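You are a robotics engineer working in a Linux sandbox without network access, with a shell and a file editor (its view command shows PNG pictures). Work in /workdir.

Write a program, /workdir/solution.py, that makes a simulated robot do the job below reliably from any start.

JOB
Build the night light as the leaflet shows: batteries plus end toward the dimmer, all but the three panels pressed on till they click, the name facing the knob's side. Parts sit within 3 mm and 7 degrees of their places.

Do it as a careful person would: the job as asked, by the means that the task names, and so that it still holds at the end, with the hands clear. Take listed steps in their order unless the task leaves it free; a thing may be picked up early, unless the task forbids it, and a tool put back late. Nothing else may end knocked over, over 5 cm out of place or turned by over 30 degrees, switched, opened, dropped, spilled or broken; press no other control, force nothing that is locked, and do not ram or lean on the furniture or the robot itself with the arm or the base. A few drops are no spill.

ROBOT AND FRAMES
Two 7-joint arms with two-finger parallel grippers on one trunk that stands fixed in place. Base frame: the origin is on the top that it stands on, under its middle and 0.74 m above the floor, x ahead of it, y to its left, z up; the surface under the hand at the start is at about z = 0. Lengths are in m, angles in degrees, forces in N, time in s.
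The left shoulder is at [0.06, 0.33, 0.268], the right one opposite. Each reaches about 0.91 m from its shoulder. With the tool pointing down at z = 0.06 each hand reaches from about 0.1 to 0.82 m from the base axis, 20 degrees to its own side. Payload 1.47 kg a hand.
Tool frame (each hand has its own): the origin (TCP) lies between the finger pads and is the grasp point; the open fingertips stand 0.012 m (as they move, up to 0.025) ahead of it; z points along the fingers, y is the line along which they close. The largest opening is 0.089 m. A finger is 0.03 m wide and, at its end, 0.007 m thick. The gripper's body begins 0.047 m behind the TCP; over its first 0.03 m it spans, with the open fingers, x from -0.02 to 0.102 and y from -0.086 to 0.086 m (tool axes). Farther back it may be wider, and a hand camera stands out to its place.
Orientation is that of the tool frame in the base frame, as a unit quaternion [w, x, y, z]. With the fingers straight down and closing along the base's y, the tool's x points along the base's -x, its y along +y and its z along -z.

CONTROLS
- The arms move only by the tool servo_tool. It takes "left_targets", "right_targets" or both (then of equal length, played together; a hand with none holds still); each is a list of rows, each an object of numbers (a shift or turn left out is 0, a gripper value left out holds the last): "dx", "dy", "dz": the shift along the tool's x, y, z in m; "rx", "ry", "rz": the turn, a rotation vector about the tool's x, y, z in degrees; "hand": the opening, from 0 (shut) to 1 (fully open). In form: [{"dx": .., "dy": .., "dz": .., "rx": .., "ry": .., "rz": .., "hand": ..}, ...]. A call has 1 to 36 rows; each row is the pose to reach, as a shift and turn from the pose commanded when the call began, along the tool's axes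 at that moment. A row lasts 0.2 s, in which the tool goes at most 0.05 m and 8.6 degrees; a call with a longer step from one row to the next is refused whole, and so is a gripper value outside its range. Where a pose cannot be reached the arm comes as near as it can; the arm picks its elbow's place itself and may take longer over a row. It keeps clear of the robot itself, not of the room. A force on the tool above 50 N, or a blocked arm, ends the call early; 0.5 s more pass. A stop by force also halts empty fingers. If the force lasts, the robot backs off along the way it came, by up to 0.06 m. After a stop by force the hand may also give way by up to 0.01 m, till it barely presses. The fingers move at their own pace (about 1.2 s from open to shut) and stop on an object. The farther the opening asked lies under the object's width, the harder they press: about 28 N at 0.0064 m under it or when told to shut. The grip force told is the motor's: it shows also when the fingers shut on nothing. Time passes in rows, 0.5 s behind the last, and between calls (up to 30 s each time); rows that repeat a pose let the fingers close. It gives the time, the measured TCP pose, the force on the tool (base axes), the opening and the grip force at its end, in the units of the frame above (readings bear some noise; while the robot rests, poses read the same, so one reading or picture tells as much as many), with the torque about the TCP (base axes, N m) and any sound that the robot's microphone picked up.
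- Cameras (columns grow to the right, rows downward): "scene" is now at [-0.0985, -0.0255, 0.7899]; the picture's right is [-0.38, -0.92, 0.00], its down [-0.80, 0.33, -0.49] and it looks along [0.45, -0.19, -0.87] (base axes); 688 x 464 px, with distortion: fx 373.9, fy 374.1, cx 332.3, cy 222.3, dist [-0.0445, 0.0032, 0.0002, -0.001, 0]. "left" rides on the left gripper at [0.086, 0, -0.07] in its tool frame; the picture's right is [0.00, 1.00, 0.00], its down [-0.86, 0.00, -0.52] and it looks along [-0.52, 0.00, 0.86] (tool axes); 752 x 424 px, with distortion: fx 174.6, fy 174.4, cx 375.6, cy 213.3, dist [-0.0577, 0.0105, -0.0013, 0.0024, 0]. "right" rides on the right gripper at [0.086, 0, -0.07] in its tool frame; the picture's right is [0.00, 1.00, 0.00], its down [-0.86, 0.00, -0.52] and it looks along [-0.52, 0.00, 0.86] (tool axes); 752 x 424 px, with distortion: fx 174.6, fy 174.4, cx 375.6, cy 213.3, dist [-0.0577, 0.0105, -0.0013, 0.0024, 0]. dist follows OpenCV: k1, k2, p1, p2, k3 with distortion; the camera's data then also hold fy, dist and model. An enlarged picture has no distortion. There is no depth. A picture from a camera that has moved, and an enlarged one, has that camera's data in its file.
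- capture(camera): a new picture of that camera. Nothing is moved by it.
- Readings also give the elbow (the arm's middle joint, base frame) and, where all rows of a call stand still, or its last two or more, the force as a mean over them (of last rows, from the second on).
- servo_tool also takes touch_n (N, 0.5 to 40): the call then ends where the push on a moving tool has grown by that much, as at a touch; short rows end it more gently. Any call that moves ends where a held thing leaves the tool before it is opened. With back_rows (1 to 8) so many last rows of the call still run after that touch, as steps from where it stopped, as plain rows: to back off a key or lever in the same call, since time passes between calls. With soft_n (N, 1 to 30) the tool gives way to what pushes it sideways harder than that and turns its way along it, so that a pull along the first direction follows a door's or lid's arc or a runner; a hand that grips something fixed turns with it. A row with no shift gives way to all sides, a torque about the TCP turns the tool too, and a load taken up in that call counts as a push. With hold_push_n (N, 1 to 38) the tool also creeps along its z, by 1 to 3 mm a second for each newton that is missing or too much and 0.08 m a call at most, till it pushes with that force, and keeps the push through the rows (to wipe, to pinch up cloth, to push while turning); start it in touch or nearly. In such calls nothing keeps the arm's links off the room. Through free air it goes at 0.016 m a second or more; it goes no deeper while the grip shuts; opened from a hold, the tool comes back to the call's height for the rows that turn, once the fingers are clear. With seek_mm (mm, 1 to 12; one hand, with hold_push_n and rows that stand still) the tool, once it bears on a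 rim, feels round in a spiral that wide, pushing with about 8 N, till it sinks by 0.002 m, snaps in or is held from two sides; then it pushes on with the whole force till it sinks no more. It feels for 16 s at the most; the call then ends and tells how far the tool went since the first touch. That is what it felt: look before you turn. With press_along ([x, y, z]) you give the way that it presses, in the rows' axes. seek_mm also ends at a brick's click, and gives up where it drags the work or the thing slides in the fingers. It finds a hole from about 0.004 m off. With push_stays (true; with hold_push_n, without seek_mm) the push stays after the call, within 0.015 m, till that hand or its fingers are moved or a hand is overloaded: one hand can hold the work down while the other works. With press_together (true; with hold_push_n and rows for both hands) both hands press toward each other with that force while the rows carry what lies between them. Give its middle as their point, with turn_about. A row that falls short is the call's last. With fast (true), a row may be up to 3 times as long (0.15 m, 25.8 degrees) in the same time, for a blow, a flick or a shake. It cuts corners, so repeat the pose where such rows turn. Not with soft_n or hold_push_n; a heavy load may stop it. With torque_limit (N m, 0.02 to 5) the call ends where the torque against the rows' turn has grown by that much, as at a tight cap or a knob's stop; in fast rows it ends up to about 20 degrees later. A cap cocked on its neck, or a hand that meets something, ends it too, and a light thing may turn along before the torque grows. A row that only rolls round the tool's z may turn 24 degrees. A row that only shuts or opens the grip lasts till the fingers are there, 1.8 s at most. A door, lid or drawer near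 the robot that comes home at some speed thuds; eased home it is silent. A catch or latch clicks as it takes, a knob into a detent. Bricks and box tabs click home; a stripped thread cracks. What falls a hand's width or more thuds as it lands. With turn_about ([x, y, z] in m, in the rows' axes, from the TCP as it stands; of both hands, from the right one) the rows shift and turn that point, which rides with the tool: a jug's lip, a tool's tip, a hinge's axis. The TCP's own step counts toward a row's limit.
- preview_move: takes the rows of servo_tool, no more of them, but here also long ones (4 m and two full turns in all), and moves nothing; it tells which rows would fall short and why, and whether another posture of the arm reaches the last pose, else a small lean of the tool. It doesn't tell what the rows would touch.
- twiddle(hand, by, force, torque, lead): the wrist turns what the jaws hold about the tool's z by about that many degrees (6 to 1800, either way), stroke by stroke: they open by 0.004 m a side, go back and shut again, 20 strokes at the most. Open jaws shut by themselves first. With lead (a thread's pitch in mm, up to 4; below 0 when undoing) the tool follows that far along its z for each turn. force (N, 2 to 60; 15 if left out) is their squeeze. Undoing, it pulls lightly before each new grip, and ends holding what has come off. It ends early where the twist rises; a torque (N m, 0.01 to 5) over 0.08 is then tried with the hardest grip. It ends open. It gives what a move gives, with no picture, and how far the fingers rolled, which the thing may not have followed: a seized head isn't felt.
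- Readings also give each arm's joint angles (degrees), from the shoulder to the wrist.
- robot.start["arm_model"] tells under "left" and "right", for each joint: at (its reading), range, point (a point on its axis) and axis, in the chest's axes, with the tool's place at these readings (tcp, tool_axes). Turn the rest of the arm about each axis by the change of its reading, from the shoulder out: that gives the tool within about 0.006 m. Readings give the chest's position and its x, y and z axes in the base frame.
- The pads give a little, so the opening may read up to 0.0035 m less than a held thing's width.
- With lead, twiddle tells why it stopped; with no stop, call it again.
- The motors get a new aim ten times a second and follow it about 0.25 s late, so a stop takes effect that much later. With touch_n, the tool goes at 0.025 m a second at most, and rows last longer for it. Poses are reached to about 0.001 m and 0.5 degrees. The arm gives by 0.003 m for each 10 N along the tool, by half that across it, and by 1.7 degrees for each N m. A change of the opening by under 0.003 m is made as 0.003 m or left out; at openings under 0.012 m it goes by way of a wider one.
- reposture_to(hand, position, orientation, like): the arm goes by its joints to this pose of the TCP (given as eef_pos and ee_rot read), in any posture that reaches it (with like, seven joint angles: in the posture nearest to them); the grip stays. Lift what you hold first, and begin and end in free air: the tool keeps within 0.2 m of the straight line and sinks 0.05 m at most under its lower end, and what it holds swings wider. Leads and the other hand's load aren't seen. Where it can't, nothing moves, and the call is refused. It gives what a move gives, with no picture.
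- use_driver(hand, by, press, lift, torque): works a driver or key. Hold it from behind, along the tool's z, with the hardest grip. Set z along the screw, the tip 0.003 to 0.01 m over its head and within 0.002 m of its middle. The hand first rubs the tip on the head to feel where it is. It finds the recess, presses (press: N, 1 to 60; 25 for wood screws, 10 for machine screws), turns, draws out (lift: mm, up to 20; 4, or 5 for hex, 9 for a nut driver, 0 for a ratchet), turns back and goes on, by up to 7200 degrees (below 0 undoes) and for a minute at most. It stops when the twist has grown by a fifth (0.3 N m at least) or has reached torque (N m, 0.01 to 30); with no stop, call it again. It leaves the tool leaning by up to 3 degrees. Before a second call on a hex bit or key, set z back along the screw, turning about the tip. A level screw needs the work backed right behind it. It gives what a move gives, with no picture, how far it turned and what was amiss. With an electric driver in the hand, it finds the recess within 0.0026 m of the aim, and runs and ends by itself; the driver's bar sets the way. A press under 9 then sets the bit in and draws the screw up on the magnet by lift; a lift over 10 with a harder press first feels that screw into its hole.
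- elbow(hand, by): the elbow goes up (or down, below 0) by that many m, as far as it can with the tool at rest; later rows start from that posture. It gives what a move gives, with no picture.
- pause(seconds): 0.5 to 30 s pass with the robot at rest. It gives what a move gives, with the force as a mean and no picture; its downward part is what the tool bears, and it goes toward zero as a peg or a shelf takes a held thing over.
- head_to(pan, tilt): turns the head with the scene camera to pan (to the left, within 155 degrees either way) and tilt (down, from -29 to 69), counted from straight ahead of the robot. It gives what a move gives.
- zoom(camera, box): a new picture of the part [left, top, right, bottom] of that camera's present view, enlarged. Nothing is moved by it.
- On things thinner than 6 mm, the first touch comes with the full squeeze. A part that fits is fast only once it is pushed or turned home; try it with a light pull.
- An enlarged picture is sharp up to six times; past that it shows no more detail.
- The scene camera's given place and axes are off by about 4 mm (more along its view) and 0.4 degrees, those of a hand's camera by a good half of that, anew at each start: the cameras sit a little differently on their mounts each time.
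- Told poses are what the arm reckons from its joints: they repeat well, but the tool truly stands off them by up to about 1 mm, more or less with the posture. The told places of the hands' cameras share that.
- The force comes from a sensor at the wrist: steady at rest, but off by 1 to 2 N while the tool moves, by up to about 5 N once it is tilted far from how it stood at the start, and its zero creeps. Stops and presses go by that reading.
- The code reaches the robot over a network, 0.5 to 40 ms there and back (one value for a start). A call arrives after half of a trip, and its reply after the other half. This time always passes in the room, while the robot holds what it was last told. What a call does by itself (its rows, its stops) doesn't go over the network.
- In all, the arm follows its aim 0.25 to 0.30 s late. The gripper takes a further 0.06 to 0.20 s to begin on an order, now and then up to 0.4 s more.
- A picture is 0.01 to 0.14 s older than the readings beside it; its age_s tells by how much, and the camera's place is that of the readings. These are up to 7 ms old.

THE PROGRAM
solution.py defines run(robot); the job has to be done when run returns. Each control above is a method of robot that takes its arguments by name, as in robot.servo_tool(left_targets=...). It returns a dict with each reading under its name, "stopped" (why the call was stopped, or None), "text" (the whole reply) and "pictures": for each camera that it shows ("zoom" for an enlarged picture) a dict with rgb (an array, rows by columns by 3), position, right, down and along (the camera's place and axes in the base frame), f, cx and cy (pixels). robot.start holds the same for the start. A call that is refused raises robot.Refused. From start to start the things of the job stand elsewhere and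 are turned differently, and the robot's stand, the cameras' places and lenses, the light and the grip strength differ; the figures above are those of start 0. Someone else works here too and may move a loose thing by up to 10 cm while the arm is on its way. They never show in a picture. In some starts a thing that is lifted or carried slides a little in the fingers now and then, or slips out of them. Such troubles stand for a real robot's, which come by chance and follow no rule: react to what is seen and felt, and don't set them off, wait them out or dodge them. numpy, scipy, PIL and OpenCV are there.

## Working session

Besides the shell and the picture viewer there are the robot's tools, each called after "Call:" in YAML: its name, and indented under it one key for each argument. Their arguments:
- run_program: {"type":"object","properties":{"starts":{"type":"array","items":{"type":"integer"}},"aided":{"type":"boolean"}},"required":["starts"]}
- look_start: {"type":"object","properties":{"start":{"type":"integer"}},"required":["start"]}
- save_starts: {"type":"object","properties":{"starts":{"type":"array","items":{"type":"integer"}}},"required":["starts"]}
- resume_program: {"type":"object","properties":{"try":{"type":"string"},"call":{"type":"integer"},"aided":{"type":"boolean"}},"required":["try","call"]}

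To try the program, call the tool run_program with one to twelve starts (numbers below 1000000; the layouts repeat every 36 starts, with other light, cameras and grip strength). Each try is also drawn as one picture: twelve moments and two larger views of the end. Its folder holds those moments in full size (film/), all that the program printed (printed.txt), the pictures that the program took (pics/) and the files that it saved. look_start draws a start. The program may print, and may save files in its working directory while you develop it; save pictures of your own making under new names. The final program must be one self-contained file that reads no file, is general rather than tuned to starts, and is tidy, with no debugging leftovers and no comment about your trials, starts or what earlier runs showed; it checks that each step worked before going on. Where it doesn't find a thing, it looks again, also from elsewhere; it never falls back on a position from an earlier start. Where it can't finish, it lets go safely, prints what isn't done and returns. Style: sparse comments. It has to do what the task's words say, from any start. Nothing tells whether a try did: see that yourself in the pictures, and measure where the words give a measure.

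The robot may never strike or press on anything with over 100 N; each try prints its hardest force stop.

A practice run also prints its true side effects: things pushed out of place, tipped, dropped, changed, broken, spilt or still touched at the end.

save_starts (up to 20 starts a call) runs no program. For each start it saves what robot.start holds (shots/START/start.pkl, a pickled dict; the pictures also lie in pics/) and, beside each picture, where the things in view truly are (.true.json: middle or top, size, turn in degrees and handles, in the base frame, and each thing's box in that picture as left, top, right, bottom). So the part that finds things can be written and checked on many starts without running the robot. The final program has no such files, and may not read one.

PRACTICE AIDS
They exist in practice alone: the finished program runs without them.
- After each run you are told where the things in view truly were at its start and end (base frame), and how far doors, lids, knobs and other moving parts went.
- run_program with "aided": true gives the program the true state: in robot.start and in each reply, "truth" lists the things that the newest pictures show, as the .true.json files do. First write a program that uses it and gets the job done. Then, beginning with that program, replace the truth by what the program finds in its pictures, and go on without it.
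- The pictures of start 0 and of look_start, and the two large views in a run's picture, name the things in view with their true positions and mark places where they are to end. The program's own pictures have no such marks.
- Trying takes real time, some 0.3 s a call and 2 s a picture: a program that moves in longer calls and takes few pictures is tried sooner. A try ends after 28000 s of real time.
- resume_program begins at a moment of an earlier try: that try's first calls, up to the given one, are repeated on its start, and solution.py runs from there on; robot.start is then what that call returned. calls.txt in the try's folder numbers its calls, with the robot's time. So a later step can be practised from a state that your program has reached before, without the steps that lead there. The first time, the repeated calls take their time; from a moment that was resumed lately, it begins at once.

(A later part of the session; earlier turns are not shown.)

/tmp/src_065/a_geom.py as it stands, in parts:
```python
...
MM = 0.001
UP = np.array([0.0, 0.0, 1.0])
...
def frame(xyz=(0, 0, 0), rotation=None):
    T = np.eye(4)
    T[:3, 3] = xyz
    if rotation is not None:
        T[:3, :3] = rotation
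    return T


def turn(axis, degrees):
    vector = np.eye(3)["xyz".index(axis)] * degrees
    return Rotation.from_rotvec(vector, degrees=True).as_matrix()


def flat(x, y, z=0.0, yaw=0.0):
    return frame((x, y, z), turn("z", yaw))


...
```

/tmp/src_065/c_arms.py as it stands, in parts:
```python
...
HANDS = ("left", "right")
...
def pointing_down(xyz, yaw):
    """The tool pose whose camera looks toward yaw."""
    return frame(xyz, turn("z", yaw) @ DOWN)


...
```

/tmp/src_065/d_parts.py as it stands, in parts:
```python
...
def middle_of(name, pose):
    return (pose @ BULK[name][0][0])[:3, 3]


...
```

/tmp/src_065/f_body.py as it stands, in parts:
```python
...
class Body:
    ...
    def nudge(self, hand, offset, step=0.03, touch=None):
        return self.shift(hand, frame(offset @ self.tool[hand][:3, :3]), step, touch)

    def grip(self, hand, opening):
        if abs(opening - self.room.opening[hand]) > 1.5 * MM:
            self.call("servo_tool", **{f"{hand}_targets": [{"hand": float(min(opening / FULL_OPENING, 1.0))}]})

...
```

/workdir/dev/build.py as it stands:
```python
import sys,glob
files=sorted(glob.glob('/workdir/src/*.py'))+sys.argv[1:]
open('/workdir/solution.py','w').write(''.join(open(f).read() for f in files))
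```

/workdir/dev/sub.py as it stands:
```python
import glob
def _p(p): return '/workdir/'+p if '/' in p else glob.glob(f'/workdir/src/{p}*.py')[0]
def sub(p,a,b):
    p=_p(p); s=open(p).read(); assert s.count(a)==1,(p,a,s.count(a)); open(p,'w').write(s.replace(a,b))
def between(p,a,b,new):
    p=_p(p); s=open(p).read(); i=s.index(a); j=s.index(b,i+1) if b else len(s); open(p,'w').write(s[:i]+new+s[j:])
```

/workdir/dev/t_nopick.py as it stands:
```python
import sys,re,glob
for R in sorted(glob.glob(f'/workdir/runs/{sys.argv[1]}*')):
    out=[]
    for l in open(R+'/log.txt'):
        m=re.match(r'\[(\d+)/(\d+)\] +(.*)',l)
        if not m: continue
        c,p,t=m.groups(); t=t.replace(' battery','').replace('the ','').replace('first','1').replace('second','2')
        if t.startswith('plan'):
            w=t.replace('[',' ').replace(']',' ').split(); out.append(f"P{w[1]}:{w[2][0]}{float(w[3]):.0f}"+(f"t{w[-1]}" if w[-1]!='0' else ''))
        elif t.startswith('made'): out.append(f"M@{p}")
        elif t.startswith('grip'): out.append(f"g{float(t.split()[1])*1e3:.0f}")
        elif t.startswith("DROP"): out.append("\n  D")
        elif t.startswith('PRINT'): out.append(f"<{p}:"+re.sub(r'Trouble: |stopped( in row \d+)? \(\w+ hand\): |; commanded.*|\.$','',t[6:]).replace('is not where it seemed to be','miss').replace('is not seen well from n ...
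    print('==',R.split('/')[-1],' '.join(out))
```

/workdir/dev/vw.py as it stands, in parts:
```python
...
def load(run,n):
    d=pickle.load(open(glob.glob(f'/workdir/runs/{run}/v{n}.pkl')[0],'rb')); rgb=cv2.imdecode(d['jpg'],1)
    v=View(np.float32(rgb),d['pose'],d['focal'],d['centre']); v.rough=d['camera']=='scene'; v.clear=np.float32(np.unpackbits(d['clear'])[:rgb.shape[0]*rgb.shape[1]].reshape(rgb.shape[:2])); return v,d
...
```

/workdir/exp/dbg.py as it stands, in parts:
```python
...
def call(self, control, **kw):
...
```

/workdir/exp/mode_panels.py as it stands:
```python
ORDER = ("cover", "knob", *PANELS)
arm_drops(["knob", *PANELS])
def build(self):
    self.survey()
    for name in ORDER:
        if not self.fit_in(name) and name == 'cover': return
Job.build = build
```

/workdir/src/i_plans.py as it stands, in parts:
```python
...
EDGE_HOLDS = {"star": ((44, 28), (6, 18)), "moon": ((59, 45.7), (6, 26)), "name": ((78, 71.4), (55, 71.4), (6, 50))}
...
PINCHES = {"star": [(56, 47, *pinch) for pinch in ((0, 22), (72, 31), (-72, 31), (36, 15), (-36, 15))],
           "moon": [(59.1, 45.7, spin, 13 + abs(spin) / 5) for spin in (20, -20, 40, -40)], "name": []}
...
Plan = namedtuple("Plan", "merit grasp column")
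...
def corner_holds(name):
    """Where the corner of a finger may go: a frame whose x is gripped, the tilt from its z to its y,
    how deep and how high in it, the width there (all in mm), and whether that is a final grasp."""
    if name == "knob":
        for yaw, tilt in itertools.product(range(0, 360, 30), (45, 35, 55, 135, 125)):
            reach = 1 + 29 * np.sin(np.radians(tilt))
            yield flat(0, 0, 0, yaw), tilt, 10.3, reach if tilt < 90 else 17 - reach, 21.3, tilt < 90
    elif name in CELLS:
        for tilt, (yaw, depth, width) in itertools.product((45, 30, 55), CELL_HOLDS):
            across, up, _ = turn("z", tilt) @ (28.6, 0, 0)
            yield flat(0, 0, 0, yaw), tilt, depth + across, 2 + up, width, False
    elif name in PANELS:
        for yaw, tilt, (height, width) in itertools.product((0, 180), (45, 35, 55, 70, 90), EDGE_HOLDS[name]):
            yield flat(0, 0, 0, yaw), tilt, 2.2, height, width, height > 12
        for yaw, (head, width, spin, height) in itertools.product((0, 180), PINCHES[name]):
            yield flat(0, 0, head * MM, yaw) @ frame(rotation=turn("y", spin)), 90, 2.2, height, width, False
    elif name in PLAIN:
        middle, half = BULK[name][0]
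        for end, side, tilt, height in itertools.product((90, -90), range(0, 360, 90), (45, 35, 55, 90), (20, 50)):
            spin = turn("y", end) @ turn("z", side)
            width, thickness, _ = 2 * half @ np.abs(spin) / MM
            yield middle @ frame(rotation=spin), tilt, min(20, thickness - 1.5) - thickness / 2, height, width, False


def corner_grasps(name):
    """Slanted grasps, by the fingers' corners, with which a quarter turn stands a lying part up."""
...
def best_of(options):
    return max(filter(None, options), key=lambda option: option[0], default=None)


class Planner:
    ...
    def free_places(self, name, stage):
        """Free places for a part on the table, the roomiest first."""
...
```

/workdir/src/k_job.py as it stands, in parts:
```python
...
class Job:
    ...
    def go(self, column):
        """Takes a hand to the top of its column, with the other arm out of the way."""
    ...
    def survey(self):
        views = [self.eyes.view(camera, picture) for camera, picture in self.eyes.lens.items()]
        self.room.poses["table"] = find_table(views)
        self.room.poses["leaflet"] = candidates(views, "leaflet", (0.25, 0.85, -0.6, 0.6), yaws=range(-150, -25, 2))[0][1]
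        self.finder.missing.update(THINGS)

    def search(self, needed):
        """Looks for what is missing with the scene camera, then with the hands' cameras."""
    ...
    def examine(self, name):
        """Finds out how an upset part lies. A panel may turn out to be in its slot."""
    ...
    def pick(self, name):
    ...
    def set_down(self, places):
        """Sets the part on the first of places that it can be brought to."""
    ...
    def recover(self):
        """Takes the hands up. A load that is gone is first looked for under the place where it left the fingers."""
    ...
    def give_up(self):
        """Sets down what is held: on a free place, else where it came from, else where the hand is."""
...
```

View /workdir/runs/068_start545/film.png

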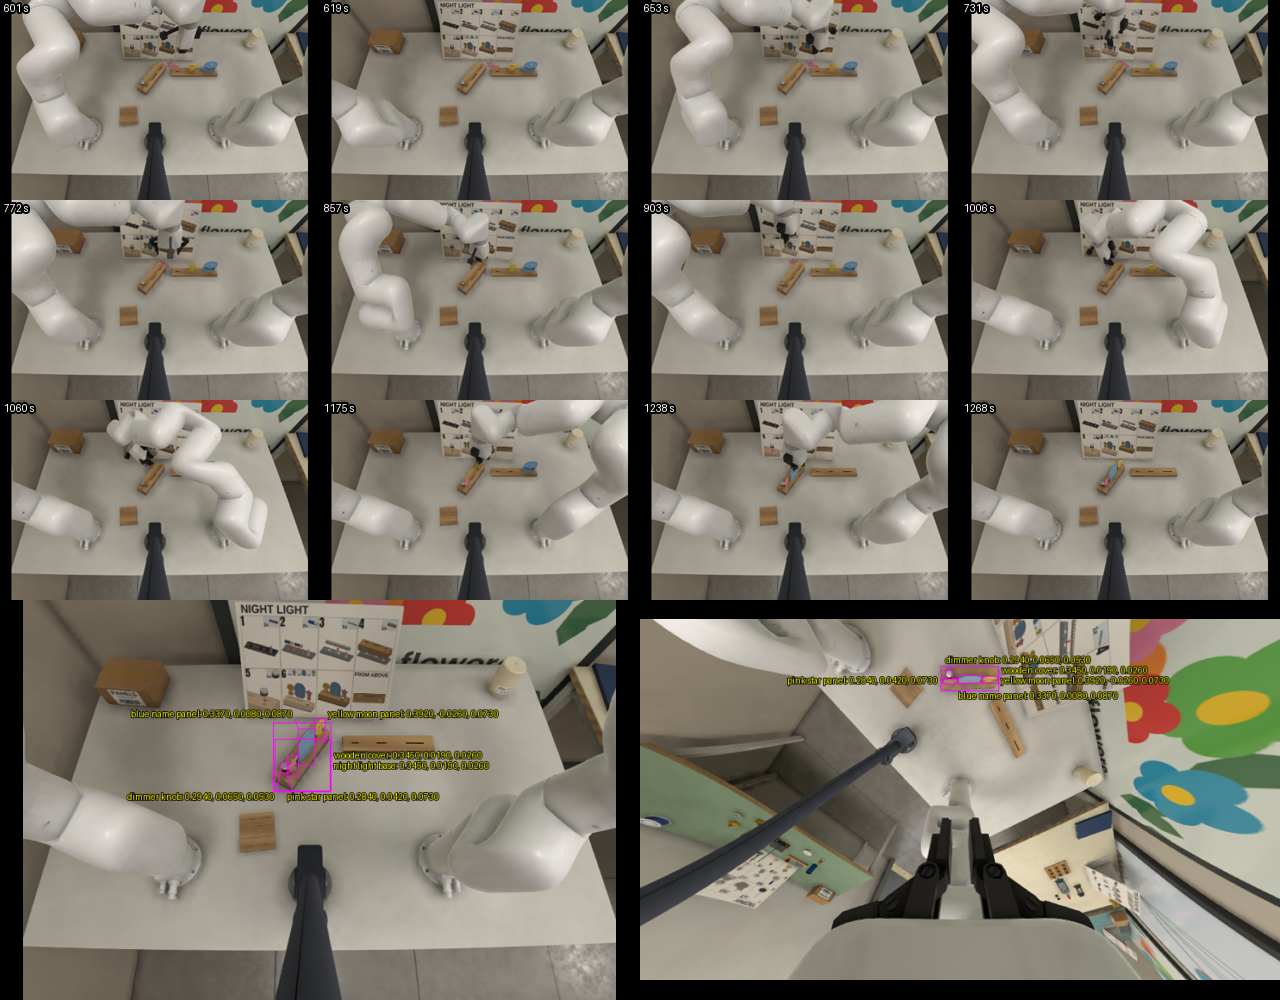

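```bash
cd /workdir; for r in 027 028 029 030 031 033 034 037 038 039 068; do python3 dev/t_nopick.py $r 2>/dev/null; done | grep -o "P\(star\|moon\|name\):[lr]-[0-9]*t[0-9]* g[0-9]*\( <[0-9]*:[a-z ]*>\)\?" | sed 's/:[lr]-[0-9]*/ /; s/<[0-9]*:/</' | sort | uniq -c
```

```text
      1 Pmoon t35 g46
      1 Pmoon t35 g46 <held thing left tool>
      2 Pmoon t45 g46
      1 Pmoon t45 g46 <cover diff>
      1 Pmoon t55 g26
      1 Pmoon t55 g46
      2 Pmoon t90 g46
      1 Pname t35 g71 <held thing left tool>
      1 Pname t45 g72 <held thing left tool>
      1 Pname t55 g71 <right arm has no free way>
      2 Pname t55 g72 <name has not gone in>
      1 Pstar t45 g26 <held thing left tool>
      3 Pstar t45 g27
      1 Pstar t45 g27 <moon miss>
      1 Pstar t45 g28 <held thing left tool>
      1 Pstar t55 g28
      1 Pstar t55 g28 <star has not gone in>
      1 Pstar t70 g0 <fingers missed star>
      1 Pstar t70 g18
      1 Pstar t70 g26 <held thing left tool>
      1 Pstar t90 g29
      2 Pstar t90 g29 <held thing left tool>
```

Call:
run_program:
  starts: [2,12]
  aided: true

```text
start 2: the program crashed; ended at 74 s after 52 calls; force stops 0; side effects: nl star is still touched; picture: runs/069_start2/film.png
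truly, at the start (base frame, m): night light base middle [0.235, -0.246, 0.026], turned 89.0 degrees; yellow moon panel middle [0.371, -0.359, 0.046], turned -106.0 degrees; blue name panel middle [0.344, -0.45, 0.06], turned -106.0 degrees; pink star panel middle [0.391, -0.287, 0.046], turned -106.0 degrees; battery middle [0.179, -0.001, 0.013], turned -109.0 degrees; battery middle [0.226, -0.017, 0.013], turned -109.0 degrees; white light strip middle [0.121, 0.097, 0.007], turned 2.0 degrees; wooden cover middle [0.377, -0.104, 0.018], turned -50.0 degrees; dimmer knob middle [0.392, 0.114, 0.009], turned -75.0 degrees; panel stand middle [0.365, -0.378, 0.009], turned -106.0 degrees; leaflet middle [0.629, -0.095, 0.133], turned -92.0 degrees; battery board middle [0.202, -0.009, 0.005], turned -109.0 degrees
truly, at the end (base frame, m): night light base middle [0.235, -0.246, 0.026], turned 89.0 degrees; yellow moon panel middle [0.371, -0.359, 0.046], turned -106.0 degrees; blue name panel middle [0.345, -0.45, 0.06], turned -106.0 degrees; pink star panel middle [0.234, 0.207, 0.147], turned -1.0 degrees; battery middle [0.179, -0.001, 0.013], turned -109.0 degrees; battery middle [0.226, -0.017, 0.013], turned -109.0 degrees; white light strip middle [0.121, 0.097, 0.007], turned 2.0 degrees; wooden cover middle [0.377, -0.104, 0.018], turned -50.0 degrees; dimmer knob middle [0.392, 0.114, 0.009], turned -75.0 degrees; battery board middle [0.202, -0.009, 0.005], turned -109.0 degrees
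Traceback (most recent call last):
  File "solution.py", line 2543, in run
    job.recover(); job.examine(name)
                   ~~~~~~~~~~~^^^^^^
  File "solution.py", line 2123, in examine
    middle = middle_of(name, self.room.poses[name])
                             ~~~~~~~~~~~~~~~^^^^^^
KeyError: 'star'

start 12: the program crashed; ended at 347 s after 246 calls; force stops 0; side effects: nl moon is still touched; picture: runs/069_start12/film.png
truly, at the start (base frame, m): night light base middle [0.124, -0.172, 0.026], turned -88.0 degrees; yellow moon panel middle [0.311, -0.351, 0.046], turned -109.0 degrees; blue name panel middle [0.28, -0.441, 0.06], turned -109.0 degrees; pink star panel middle [0.336, -0.281, 0.046], turned -109.0 degrees; battery middle [0.226, 0.019, 0.013], turned -91.0 degrees; battery middle [0.276, 0.018, 0.013], turned -91.0 degrees; white light strip middle [0.431, 0.153, 0.007], turned 72.0 degrees; wooden cover middle [0.303, -0.143, 0.018], turned -169.0 degrees; dimmer knob middle [0.148, 0.145, 0.009], turned 163.0 degrees; leaflet middle [0.591, -0.218, 0.133], turned -90.0 degrees; panel stand middle [0.305, -0.37, 0.009], turned -109.0 degrees; battery board middle [0.25, 0.018, 0.005], turned -91.0 degrees
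truly, at the end (base frame, m): night light base middle [0.124, -0.172, 0.026], turned -88.0 degrees; yellow moon panel middle [0.255, 0.26, 0.148], turned 0.0 degrees; blue name panel middle [0.28, -0.441, 0.06], turned -109.0 degrees; pink star panel middle [0.4, 0.179, 0.019], turned 0.0 degrees; battery middle [0.226, 0.019, 0.013], turned -91.0 degrees; battery middle [0.276, 0.018, 0.013], turned -91.0 degrees; white light strip middle [0.502, 0.22, 0.007], turned 70.0 degrees; wooden cover middle [0.303, -0.143, 0.018], turned -169.0 degrees; dimmer knob middle [0.148, 0.145, 0.009], turned 163.0 degrees; battery board middle [0.25, 0.018, 0.005], turned -91.0 degrees; stock carton middle [0.6, 0.39, 0.04], turned -97.0 degrees
star (0, 22) no plan
star (72, 31) no plan
star (-72, 31) no plan
star (36, 15) no plan
star (-36, 15) no plan
Traceback (most recent call last):
  File "solution.py", line 2543, in run
    job.recover(); job.examine(name)
                   ~~~~~~~~~~~^^^^^^
  File "solution.py", line 2123, in examine
    middle = middle_of(name, self.room.poses[name])
                             ~~~~~~~~~~~~~~~^^^^^^
KeyError: 'moon'
```

```bash
cd /workdir; cat > exp/mode_pinch.py <<'EOF'


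# debug: lays star and moon on the table and tries holds on them
def holds_for(name):
    for head, width, spin, height in PINCHES[name]:
        yield (spin, height), [(flat(0, 0, head * MM, yaw) @ frame(rotation=turn("y", spin)), 90, 2.2, height, width, False) for yaw in (0, 180)]
    if name == 'star':
        for tilt, height in ((70, 44), (70, 40), (55, 44), (55, 40), (35, 40), (90, 40)):
            yield ('tilt', tilt, height), [(flat(0, 0, 0, yaw), tilt, 2.2, height, 28, False) for yaw in (0, 180)]
_corner_holds = corner_holds
def run(robot):
    global corner_holds
    job = Job(robot); job.survey(); job.search({'base'}); room = job.room; fetch = job.planner.to_fetch
    for name in ('star', 'moon'):
        job.planner.to_fetch = fetch
        try:
            job.pick(name); hand = job.hand
            spot = next(job.planner.free_places('name', 0))
            for yaw in range(0, 360, 45):
                column = room.column(hand, pointing_down(spot[:3, 3] * (1, 1, 0) + 0.2 * UP, yaw), 0, 0.004, room.load[hand])
                if column: break
            job.go(column); job.body.nudge(hand, -0.08 * UP); job.body.grip(hand, 0.06); job.body.call('pause', seconds=1)
            job.recover(); job.examine(name)
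        except Trouble as t: _print(name, 'setup', t); continue
        for tag, holds in holds_for(name):
            corner_holds = lambda _: holds; mine = list(corner_grasps(name)); corner_holds = _corner_holds
            try:
                if name in job.finder.upset: job.examine(name)
                plans = [(c := job.planner.column(name, room.poses[name], h, g, False)) and Plan(c.merit, g, c) for g in mine for h in HANDS]
                if not best_of(plans): _print(name, tag, 'no plan'); continue
                job.planner.to_fetch = lambda _: best_of(plans)
                job.misses = 0; job.pick(name)
                opening = room.opening[job.hand]
                places = [p for p in job.planner.free_places(name, 0) if p[2, 1] * job.origin[2, 1] > 0]
                job.set_down(places); said = room.poses[name]; job.finder.upset.add(name); job.examine(name)
                _print(name, tag, 'opening', round(opening * 1e3, 1), 'off', np.round(np.linalg.norm(middle_of(name, said) - middle_of(name, room.poses[name])) * 1e3, 1),
                       round(float(np.degrees(np.arccos(np.clip(said[:3, 2] @ room.poses[name][:3, 2], -1, 1))))))
            except Trouble as t:
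                _print(name, tag, str(t)[:70]); job.recover(); job.finder.upset.add(name)
                if any(room.load.values()): job.give_up()
EOF
python3 dev/build.py exp/dbg.py exp/mode_pinch.py
```

```text
(no output)
```

Call:
run_program:
  starts: [2,13,26]
  aided: true

```text
start 2: the program ran to its end; ended at 678 s after 456 calls; force stops 0; side effects: none; picture: runs/070_start2/film.png
truly, at the start (base frame, m): night light base middle [0.235, -0.246, 0.026], turned 89.0 degrees; yellow moon panel middle [0.371, -0.359, 0.046], turned -106.0 degrees; blue name panel middle [0.344, -0.45, 0.06], turned -106.0 degrees; pink star panel middle [0.391, -0.287, 0.046], turned -106.0 degrees; battery middle [0.179, -0.001, 0.013], turned -109.0 degrees; battery middle [0.226, -0.017, 0.013], turned -109.0 degrees; white light strip middle [0.121, 0.097, 0.007], turned 2.0 degrees; wooden cover middle [0.377, -0.104, 0.018], turned -50.0 degrees; dimmer knob middle [0.392, 0.114, 0.009], turned -75.0 degrees; panel stand middle [0.365, -0.378, 0.009], turned -106.0 degrees; leaflet middle [0.629, -0.095, 0.133], turned -92.0 degrees; battery board middle [0.202, -0.009, 0.005], turned -109.0 degrees
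truly, at the end (base frame, m): night light base middle [0.235, -0.246, 0.026], turned 89.0 degrees; yellow moon panel middle [0.4, 0.22, 0.002], turned 60.0 degrees; blue name panel middle [0.344, -0.45, 0.06], turned -106.0 degrees; pink star panel middle [0.28, 0.141, 0.002], turned 29.0 degrees; battery middle [0.179, -0.001, 0.013], turned -109.0 degrees; battery middle [0.226, -0.017, 0.013], turned -109.0 degrees; white light strip middle [0.121, 0.097, 0.007], turned 2.0 degrees; wooden cover middle [0.377, -0.104, 0.018], turned -50.0 degrees; dimmer knob middle [0.392, 0.114, 0.009], turned -75.0 degrees; stock carton middle [0.65, 0.44, 0.04], turned -97.0 degrees; battery board middle [0.202, -0.009, 0.005], turned -109.0 degrees; leaflet middle [0.629, -0.095, 0.133], turned -92.0 degrees
star (0, 22) no plan
star (72, 31) no plan
star (-72, 31) no plan
star (36, 15) no plan
star (-36, 15) no plan
star ('tilt', 70, 44) no plan
star ('tilt', 70, 40) no plan
star ('tilt', 55, 44) opening 29.2 off 2.0 0
star ('tilt', 55, 40) opening 28.4 off 0.9 1
star ('tilt', 35, 40) no plan
star ('tilt', 90, 40) opening 29.2 off 1.6 1
moon (20, 17.0) opening 45.6 off 2.1 1
moon (-20, 17.0) opening 45.6 off 0.7 0
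moon (40, 21.0) opening 45.9 off 0.5 1
moon (-40, 21.0) opening 45.9 off 0.4 0

start 13: the program ran to its end; ended at 926 s after 593 calls; force stops 0; side effects: none; picture: runs/070_start13/film.png
truly, at the start (base frame, m): night light base middle [0.237, -0.179, 0.026], turned 143.0 degrees; yellow moon panel middle [0.416, -0.13, 0.046], turned -55.0 degrees; blue name panel middle [0.47, -0.208, 0.06], turned -55.0 degrees; pink star panel middle [0.374, -0.068, 0.046], turned -55.0 degrees; battery middle [0.138, -0.033, 0.013], turned -52.0 degrees; battery middle [0.177, -0.002, 0.013], turned -52.0 degrees; white light strip middle [0.277, 0.029, 0.007], turned 110.0 degrees; wooden cover middle [0.347, -0.389, 0.018], turned -82.0 degrees; dimmer knob middle [0.134, -0.248, 0.009], turned -125.0 degrees; leaflet middle [0.575, 0.032, 0.133], turned -47.0 degrees; panel stand middle [0.427, -0.146, 0.009], turned -55.0 degrees
truly, at the end (base frame, m): night light base middle [0.237, -0.179, 0.026], turned 143.0 degrees; yellow moon panel middle [0.418, 0.223, 0.002], turned -87.0 degrees; blue name panel middle [0.47, -0.208, 0.06], turned -55.0 degrees; pink star panel middle [0.201, 0.181, 0.002], turned -60.0 degrees; battery middle [0.138, -0.033, 0.013], turned -52.0 degrees; battery middle [0.177, -0.002, 0.013], turned -52.0 degrees; white light strip middle [0.277, 0.029, 0.007], turned 110.0 degrees; wooden cover middle [0.347, -0.389, 0.018], turned -82.0 degrees; dimmer knob middle [0.134, -0.248, 0.009], turned -125.0 degrees; leaflet middle [0.575, 0.032, 0.133], turned -47.0 degrees; battery board middle [0.156, -0.018, 0.005], turned -52.0 degrees; stock carton middle [0.113, 0.523, 0.04], turned -52.0 degrees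; panel stand middle [0.427, -0.146, 0.009], turned -55.0 degrees
star (0, 22) opening 47.6 off 0.9 0
star (72, 31) opening 47.6 off 0.5 0
star (-72, 31) opening 47.6 off 0.3 0
star (36, 15) opening 47.6 off 1.8 0
star (-36, 15) opening 47.6 off 0.9 0
star ('tilt', 70, 44) the fingers missed the star
star ('tilt', 70, 40) opening 29.2 off 0.6 1
star ('tilt', 55, 44) opening 27.1 off 0.6 0
star ('tilt', 55, 40) opening 28.3 off 0.7 0
star ('tilt', 35, 40) the left arm has no free way
star ('tilt', 90, 40) opening 29.2 off 0.4 0
moon (20, 17.0) no plan
moon (-20, 17.0) no plan
moon (40, 21.0) no plan
moon (-40, 21.0) no plan

start 26: the program crashed; ended at 53 s after 33 calls; force stops 0; side effects: nl star is still touched; picture: runs/070_start26/film.png
truly, at the start (base frame, m): night light base middle [0.347, 0.063, 0.026], turned 45.0 degrees; yellow moon panel middle [0.391, -0.219, 0.046], turned -111.0 degrees; blue name panel middle [0.358, -0.308, 0.06], turned -111.0 degrees; pink star panel middle [0.418, -0.149, 0.046], turned -111.0 degrees; battery middle [0.341, 0.228, 0.013], turned -96.0 degrees; battery middle [0.39, 0.222, 0.013], turned -96.0 degrees; white light strip middle [0.275, 0.353, 0.007], turned 164.0 degrees; wooden cover middle [0.173, -0.114, 0.018], turned -104.0 degrees; dimmer knob middle [0.154, 0.142, 0.009], turned -88.0 degrees; leaflet middle [0.605, 0.077, 0.133], turned -87.0 degrees; battery board middle [0.364, 0.225, 0.005], turned -96.0 degrees; panel stand middle [0.384, -0.237, 0.009], turned -111.0 degrees
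truly, at the end (base frame, m): night light base middle [0.347, 0.063, 0.026], turned 45.0 degrees; yellow moon panel middle [0.391, -0.219, 0.046], turned -111.0 degrees; blue name panel middle [0.357, -0.308, 0.06], turned -111.0 degrees; pink star panel middle [0.418, -0.148, 0.171], turned -110.0 degrees; battery middle [0.341, 0.228, 0.013], turned -96.0 degrees; battery middle [0.39, 0.222, 0.013], turned -96.0 degrees; white light strip middle [0.275, 0.353, 0.007], turned 164.0 degrees; wooden cover middle [0.173, -0.114, 0.018], turned -104.0 degrees; dimmer knob middle [0.154, 0.142, 0.009], turned -88.0 degrees; panel stand middle [0.384, -0.237, 0.009], turned -111.0 degrees; leaflet middle [0.605, 0.077, 0.133], turned -87.0 degrees; battery board middle [0.364, 0.225, 0.005], turned -96.0 degrees
Traceback (most recent call last):
  File "solution.py", line 2548, in run
    job.go(column); job.body.nudge(hand, -0.08 * UP); job.body.grip(hand, 0.06); job.body.call('pause', seconds=1)
    ~~~~~~^^^^^^^^
  File "solution.py", line 2006, in go
    hand, partner = column.hand, other(column.hand)
                    ^^^^^^^^^^^
AttributeError: 'NoneType' object has no attribute 'hand'
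```

```bash
cd /workdir/dev; cat > e25.py <<'EOF'
from sub import *
sub('i','''        for yaw, tilt, (height, width) in itertools.product((0, 180), (45, 35, 55, 70, 90), EDGE_HOLDS[name]):
''','''        # A finger that slants only a little would ride over the star's lower points.
        tilts = (45, 35, 55, 90) if name == "star" else (45, 35, 55, 70, 90)
        for yaw, tilt, (height, width) in itertools.product((0, 180), tilts, EDGE_HOLDS[name]):
''')
EOF
PYTHONPATH=.:$PYTHONPATH python3 e25.py; cd ..; cat exp/mode_cells.py; python3 dev/build.py exp/dbg.py exp/quiet.py exp/drop.py exp/mode_panels.py; cat exp/quiet.py
```

```text
# debug: lets each battery fall three times over the base; only the batteries are fitted
RNG = np.random.default_rng(); LEFT = dict.fromkeys(CELLS, 3)
_look_close = Job.look_close
def look_close(self, name):
    if LEFT.get(name):
        LEFT[name] -= 1; hand = self.hand
        self.body.nudge(hand, [*RNG.uniform(-0.014, 0.014, 2), RNG.uniform(0, 0.025)])
        log('DROP', name, self.body.tool[hand][:3, 3].round(3), 0)
        self.body.grip(hand, 0.021); self.body.call('pause', seconds=0.5); self.body.grip(hand, 0)
        raise Trouble('left the tool')
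    _look_close(self, name)
Job.look_close = look_close
def run(robot):
    job = Job(robot); job.survey()
    _print([job.fit_in(name) or job.fit_in(name) for name in CELLS], LEFT)
    for hand in HANDS: job.park(hand)
_print = lambda *a, _p=_print, **k: _p(*a, **k) if k or not str(a[0]).startswith('Trouble') else None
```

Call:
run_program:
  starts: [534,5,15,14,22,7]
  aided: true

```text
start 534: the program ran to its end; ended at 830 s after 639 calls; force stops 0; side effects: none; picture: runs/071_start534/film.png
truly, at the start (base frame, m): night light base middle [0.399, 0.013, 0.026], turned 86.0 degrees; yellow moon panel middle [0.44, -0.263, 0.046], turned -79.0 degrees; blue name panel middle [0.458, -0.356, 0.06], turned -79.0 degrees; pink star panel middle [0.425, -0.189, 0.046], turned -79.0 degrees; battery middle [0.128, -0.011, 0.013], turned -58.0 degrees; battery middle [0.171, 0.015, 0.013], turned -58.0 degrees; white light strip middle [0.469, 0.211, 0.007], turned -140.0 degrees; wooden cover middle [0.14, -0.168, 0.018], turned 144.0 degrees; dimmer knob middle [0.152, 0.104, 0.009], turned -89.0 degrees; leaflet middle [0.635, -0.156, 0.133], turned -91.0 degrees; panel stand middle [0.443, -0.283, 0.009], turned -79.0 degrees; battery board middle [0.149, 0.001, 0.005], turned -58.0 degrees
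truly, at the end (base frame, m): night light base middle [0.399, 0.013, 0.026], turned 86.0 degrees; yellow moon panel middle [0.381, -0.05, 0.073], turned -95.0 degrees; blue name panel middle [0.386, 0.015, 0.087], turned 86.0 degrees; pink star panel middle [0.392, 0.077, 0.073], turned 85.0 degrees; battery middle [0.128, -0.011, 0.013], turned -58.0 degrees; battery middle [0.171, 0.015, 0.013], turned -58.0 degrees; white light strip middle [0.469, 0.211, 0.007], turned -140.0 degrees; wooden cover middle [0.399, 0.013, 0.026], turned 85.0 degrees; dimmer knob middle [0.415, 0.08, 0.053], turned -9.0 degrees
The night light is built.

start 5: the program ran to its end; ended at 715 s after 591 calls; force stops 0; side effects: none; picture: runs/071_start5/film.png
truly, at the start (base frame, m): night light base middle [0.348, 0.013, 0.026], turned 145.0 degrees; yellow moon panel middle [0.389, -0.204, 0.046], turned -90.0 degrees; blue name panel middle [0.389, -0.299, 0.06], turned -90.0 degrees; pink star panel middle [0.39, -0.129, 0.046], turned -90.0 degrees; battery middle [0.112, 0.132, 0.013], turned -84.0 degrees; battery middle [0.161, 0.137, 0.013], turned -84.0 degrees; white light strip middle [0.362, 0.196, 0.007], turned 156.0 degrees; wooden cover middle [0.144, -0.121, 0.018], turned -93.0 degrees; dimmer knob middle [0.137, 0.054, 0.009], turned 80.0 degrees; panel stand middle [0.389, -0.224, 0.009], turned -90.0 degrees; leaflet middle [0.58, -0.024, 0.133], turned -93.0 degrees; battery board middle [0.135, 0.134, 0.005], turned -84.0 degrees
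truly, at the end (base frame, m): night light base middle [0.348, 0.013, 0.026], turned 145.0 degrees; yellow moon panel middle [0.394, -0.035, 0.073], turned -35.0 degrees; blue name panel middle [0.341, 0.002, 0.087], turned 146.0 degrees; pink star panel middle [0.288, 0.038, 0.073], turned 145.0 degrees; battery middle [0.112, 0.132, 0.013], turned -84.0 degrees; battery middle [0.161, 0.137, 0.013], turned -84.0 degrees; white light strip middle [0.362, 0.196, 0.007], turned 156.0 degrees; wooden cover middle [0.348, 0.013, 0.026], turned 145.0 degrees; dimmer knob middle [0.299, 0.061, 0.053], turned 69.0 degrees
The night light is built.

start 15: the program ran to its end; ended at 724 s after 559 calls; force stops 0; side effects: none; picture: runs/071_start15/film.png
truly, at the start (base frame, m): night light base middle [0.329, -0.105, 0.026], turned 179.0 degrees; yellow moon panel middle [0.421, -0.421, 0.046], turned -93.0 degrees; blue name panel middle [0.417, -0.515, 0.06], turned -93.0 degrees; pink star panel middle [0.425, -0.346, 0.046], turned -93.0 degrees; battery middle [0.209, 0.031, 0.013], turned -108.0 degrees; battery middle [0.257, 0.015, 0.013], turned -108.0 degrees; white light strip middle [0.214, 0.197, 0.007], turned -74.0 degrees; wooden cover middle [0.206, -0.266, 0.018], turned -49.0 degrees; dimmer knob middle [0.344, 0.143, 0.009], turned 1.0 degrees; leaflet middle [0.6, -0.113, 0.133], turned -96.0 degrees; battery board middle [0.232, 0.023, 0.005], turned -108.0 degrees; panel stand middle [0.42, -0.441, 0.009], turned -93.0 degrees; stock carton middle [0.65, 0.39, 0.04], turned -97.0 degrees
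truly, at the end (base frame, m): night light base middle [0.329, -0.105, 0.026], turned 179.0 degrees; yellow moon panel middle [0.393, -0.12, 0.073], turned 179.0 degrees; blue name panel middle [0.329, -0.117, 0.087], turned 179.0 degrees; pink star panel middle [0.266, -0.116, 0.073], turned 179.0 degrees; battery middle [0.209, 0.031, 0.013], turned -108.0 degrees; battery middle [0.257, 0.015, 0.013], turned -108.0 degrees; white light strip middle [0.214, 0.197, 0.007], turned -74.0 degrees; wooden cover middle [0.329, -0.105, 0.026], turned 179.0 degrees; dimmer knob middle [0.262, -0.092, 0.053], turned -152.0 degrees
The night light is built.

start 14: the program ran to its end; ended at 1387 s after 1009 calls; force stops 0; side effects: none; picture: runs/071_start14/film.png
truly, at the start (base frame, m): night light base middle [0.314, -0.037, 0.026], turned -4.0 degrees; yellow moon panel middle [0.341, -0.204, 0.046], turned -81.0 degrees; blue name panel middle [0.356, -0.298, 0.06], turned -81.0 degrees; pink star panel middle [0.33, -0.13, 0.046], turned -81.0 degrees; battery middle [0.083, 0.165, 0.013], turned -74.0 degrees; battery middle [0.131, 0.179, 0.013], turned -74.0 degrees; white light strip middle [0.226, 0.338, 0.007], turned -72.0 degrees; wooden cover middle [0.079, -0.124, 0.018], turned 14.0 degrees; dimmer knob middle [0.339, 0.154, 0.009], turned -143.0 degrees; leaflet middle [0.539, 0.034, 0.133], turned -93.0 degrees; panel stand middle [0.344, -0.224, 0.009], turned -81.0 degrees; battery board middle [0.106, 0.171, 0.005], turned -74.0 degrees
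truly, at the end (base frame, m): night light base middle [0.314, -0.037, 0.026], turned -4.0 degrees; yellow moon panel middle [0.398, -0.103, 0.002], turned -114.0 degrees; blue name panel middle [0.315, -0.024, 0.087], turned -4.0 degrees; pink star panel middle [0.379, -0.026, 0.073], turned -4.0 degrees; battery middle [0.083, 0.165, 0.013], turned -74.0 degrees; battery middle [0.131, 0.179, 0.013], turned -74.0 degrees; white light strip middle [0.226, 0.338, 0.007], turned -72.0 degrees; wooden cover middle [0.314, -0.037, 0.026], turned -4.0 degrees; dimmer knob middle [0.381, -0.053, 0.053], turned -171.0 degrees
Not done: star, moon.

start 22: the program ran to its end; ended at 1614 s after 1099 calls; force stops 0; side effects: none; picture: runs/071_start22/film.png
truly, at the start (base frame, m): night light base middle [0.257, -0.136, 0.026], turned 125.0 degrees; yellow moon panel middle [0.411, -0.255, 0.046], turned -95.0 degrees; blue name panel middle [0.403, -0.349, 0.06], turned -95.0 degrees; pink star panel middle [0.417, -0.18, 0.046], turned -95.0 degrees; battery middle [0.197, 0.038, 0.013], turned -60.0 degrees; battery middle [0.24, 0.063, 0.013], turned -60.0 degrees; white light strip middle [0.36, 0.069, 0.007], turned -68.0 degrees; wooden cover middle [0.213, -0.415, 0.018], turned 39.0 degrees; dimmer knob middle [0.258, 0.266, 0.009], turned -65.0 degrees; panel stand middle [0.409, -0.274, 0.009], turned -95.0 degrees; leaflet middle [0.599, -0.142, 0.133], turned -97.0 degrees; battery board middle [0.217, 0.05, 0.005], turned -60.0 degrees
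truly, at the end (base frame, m): night light base middle [0.256, -0.137, 0.026], turned 125.0 degrees; yellow moon panel middle [0.279, -0.199, 0.073], turned 125.0 degrees; blue name panel middle [0.245, -0.145, 0.087], turned 125.0 degrees; pink star panel middle [0.209, -0.092, 0.073], turned 126.0 degrees; battery middle [0.197, 0.038, 0.013], turned -60.0 degrees; battery middle [0.24, 0.063, 0.013], turned -60.0 degrees; white light strip middle [0.36, 0.069, 0.007], turned -68.0 degrees; wooden cover middle [0.256, -0.137, 0.026], turned 125.0 degrees; dimmer knob middle [0.105, 0.428, 0.011], turned 157.0 degrees
Not done: knob, moon.

start 7: the program ran to its end; ended at 1003 s after 738 calls; force stops 0; side effects: none; picture: runs/071_start7/film.png
truly, at the start (base frame, m): night light base middle [0.229, -0.222, 0.026], turned -69.0 degrees; yellow moon panel middle [0.351, -0.316, 0.046], turned -93.0 degrees; blue name panel middle [0.347, -0.411, 0.06], turned -93.0 degrees; pink star panel middle [0.354, -0.241, 0.046], turned -93.0 degrees; battery middle [0.122, 0.029, 0.013], turned -91.0 degrees; battery middle [0.172, 0.028, 0.013], turned -91.0 degrees; white light strip middle [0.32, 0.061, 0.007], turned -67.0 degrees; wooden cover middle [0.196, -0.462, 0.018], turned -53.0 degrees; dimmer knob middle [0.307, -0.071, 0.009], turned -97.0 degrees; leaflet middle [0.509, -0.263, 0.133], turned -91.0 degrees; panel stand middle [0.35, -0.336, 0.009], turned -93.0 degrees; pillar candle middle [0.6, -0.75, 0.055], turned -83.0 degrees; battery board middle [0.146, 0.029, 0.005], turned -91.0 degrees
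truly, at the end (base frame, m): night light base middle [0.229, -0.222, 0.026], turned -68.0 degrees; yellow moon panel middle [0.217, -0.159, 0.073], turned 112.0 degrees; blue name panel middle [0.241, -0.218, 0.087], turned -68.0 degrees; pink star panel middle [0.264, -0.277, 0.073], turned 112.0 degrees; battery middle [0.122, 0.029, 0.013], turned -91.0 degrees; battery middle [0.172, 0.028, 0.013], turned -91.0 degrees; white light strip middle [0.32, 0.061, 0.007], turned -67.0 degrees; wooden cover middle [0.229, -0.222, 0.026], turned -68.0 degrees; dimmer knob middle [0.243, -0.289, 0.053], turned 30.0 degrees
Not done: star, moon, name.
```

```bash
cd /workdir && ls runs | tail -20 && OMP_NUM_THREADS=1 python3 dev/t_nopick.py 071 2>&1 | tail -40; wc -l src/*
```

```text
064_start540
064_start541
064_start542
064_start543
064_start544
064_start545
065_start534
067_start545
068_start545
069_start12
069_start2
070_start13
070_start2
070_start26
071_start14
071_start15
071_start22
071_start5
071_start534
071_start7
== 071_start14 Pcover:l17 g58 Pknob:l14 g22 
  D <17:left tool> M@20 Pknob:l14 g22 Pstar:l19 g4 
  D <30:left tool> M@33 Pstar:r-18t90 g29 Pstar:r-2t45 g27 Pmoon:r19 g4 
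  D <46:left tool> M@49 Pmoon:s0 M@52 Pmoon:l-17t70 g46 Pmoon:r-4t55 g46 <60:held thing left tool> M@63 M@66 <66:nohand moon> <66:nohand moon> M@79 Pmoon:s0 M@82 Pmoon:s0 M@85 <85:nohand moon> M@98 <98:nohand moon> M@111 Pmoon:s0 M@114 Pmoon:s0 M@117 Pmoon:s0 M@120 <120:nohand moon> Pname:r19 g4 
  D <122:left tool> M@125 M@128 Pname:l-17t55 g50 Pname:l-3t45 g72 <138:Not done: star, moon>
== 071_start15 Pcover:l17 g58 Pknob:l14 g22 
  D <18:left tool> M@21 Pknob:r-13t55 g22 Pknob:r-8t55 g21 Pstar:r20 g4 
  D <32:left tool> M@35 Pstar:r20 g4 Pmoon:r19 g4 
  D <44:left tool> M@47 Pmoon:r19 g4 Pname:r19 g4 
  D <57:left tool> M@60 Pname:r19 g4 <69:The night light is built>
== 071_start22 Pcover:r10t15 g58 <12:held thing left tool> M@15 Pcover:r11t15 g58 Pknob:r14 g22 
  D <23:left tool> M@26 <29:knob miss> <39:knob miss> <49:knob miss> M@59 <62:knob miss> <72:knob miss> Pstar:l19 g4 
  D <74:left tool> M@77 Pstar:l19 g4 Pmoon:l19 g4 
  D <86:left tool> <89:left hand met something> M@92 Pname:r19 g4 <94:held thing left tool> M@97 M@100 Pname:s0 M@103 Pname:s0t30 M@106 Pname:s0t30 M@109 Pname:s0t30 M@112 Pname:s0t30 M@115 Pname:s0t30 M@118 Pname:s0 M@121 Pname:s0 M@124 Pname:s0 M@127 Pname:r-3t45 g72 <129:held thing left tool> M@139 Pname:r-3t45 g71 
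  D <142:left tool> M@145 M@148 Pname:l-8t70 g72 Pname:r-13t45 g72 <154:held thing left tool> M@157 M@160 Pname:l-16t45 g72 Pname:r19 g4 <174:Not done: knob, moon>
== 071_start5 Pcover:l17 g58 Pknob:l14 g22 
  D <17:left tool> M@20 M@23 Pknob:l14 g21 Pstar:l19 g4 
  D <32:left tool> M@35 Pstar:l19 g4 Pmoon:l20 g4 
  D <44:left tool> M@47 Pmoon:r-16t45 g46 Pname:r17 g4 
  D <57:left tool> <60:name has not gone in> <67:The night light is built>
== 071_start534 Pcover:l19 g58 Pknob:l14 g22 
  D <18:left tool> <21:knob miss> M@31 Pknob:l14 g22 Pstar:r19 g4 
  D <40:left tool> M@43 Pstar:l17 g4 Pmoon:r18 g4 
  D <53:left tool> M@56 Pmoon:s0 M@59 Pmoon:l-8t45 g46 Pname:r19 g4 
  D <69:left tool> M@72 Pname:r-17t90 g72 Pname:l-4t45 g71 <84:The night light is built>
== 071_start7 Pcover:r9t15 g58 Pknob:l14 g22 
  D <18:left tool> M@21 Pknob:r-8t45 g20 Pstar:r16 g4 
  D <31:left tool> M@34 Pstar:s0 M@37 Pstar:l-21t90 g48 Pstar:r-3t45 g27 <41:held thing left tool> M@44 Pstar:r-3t45 g27 Pmoon:r18 g4 
  D <54:left tool> M@57 <58:reposture_to was refused: it found no wa> M@61 Pmoon:l-11t90 g26 Pmoon:r-2t45 <65:moon unwell> M@68 M@71 Pmoon:r-7t45 g46 Pname:r18 g4 
  D <82:left tool> M@85 <85:Not done: star, moon, name>
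    84 src/a_geom.py
   285 src/b_solids.py
   121 src/c_arms.py
   181 src/d_parts.py
   306 src/e_room.py
   119 src/f_body.py
   159 src/g_search.py
    75 src/h_eyes.py
   266 src/i_plans.py
   378 src/j_finder.py
   498 src/k_job.py
  2472 total
```

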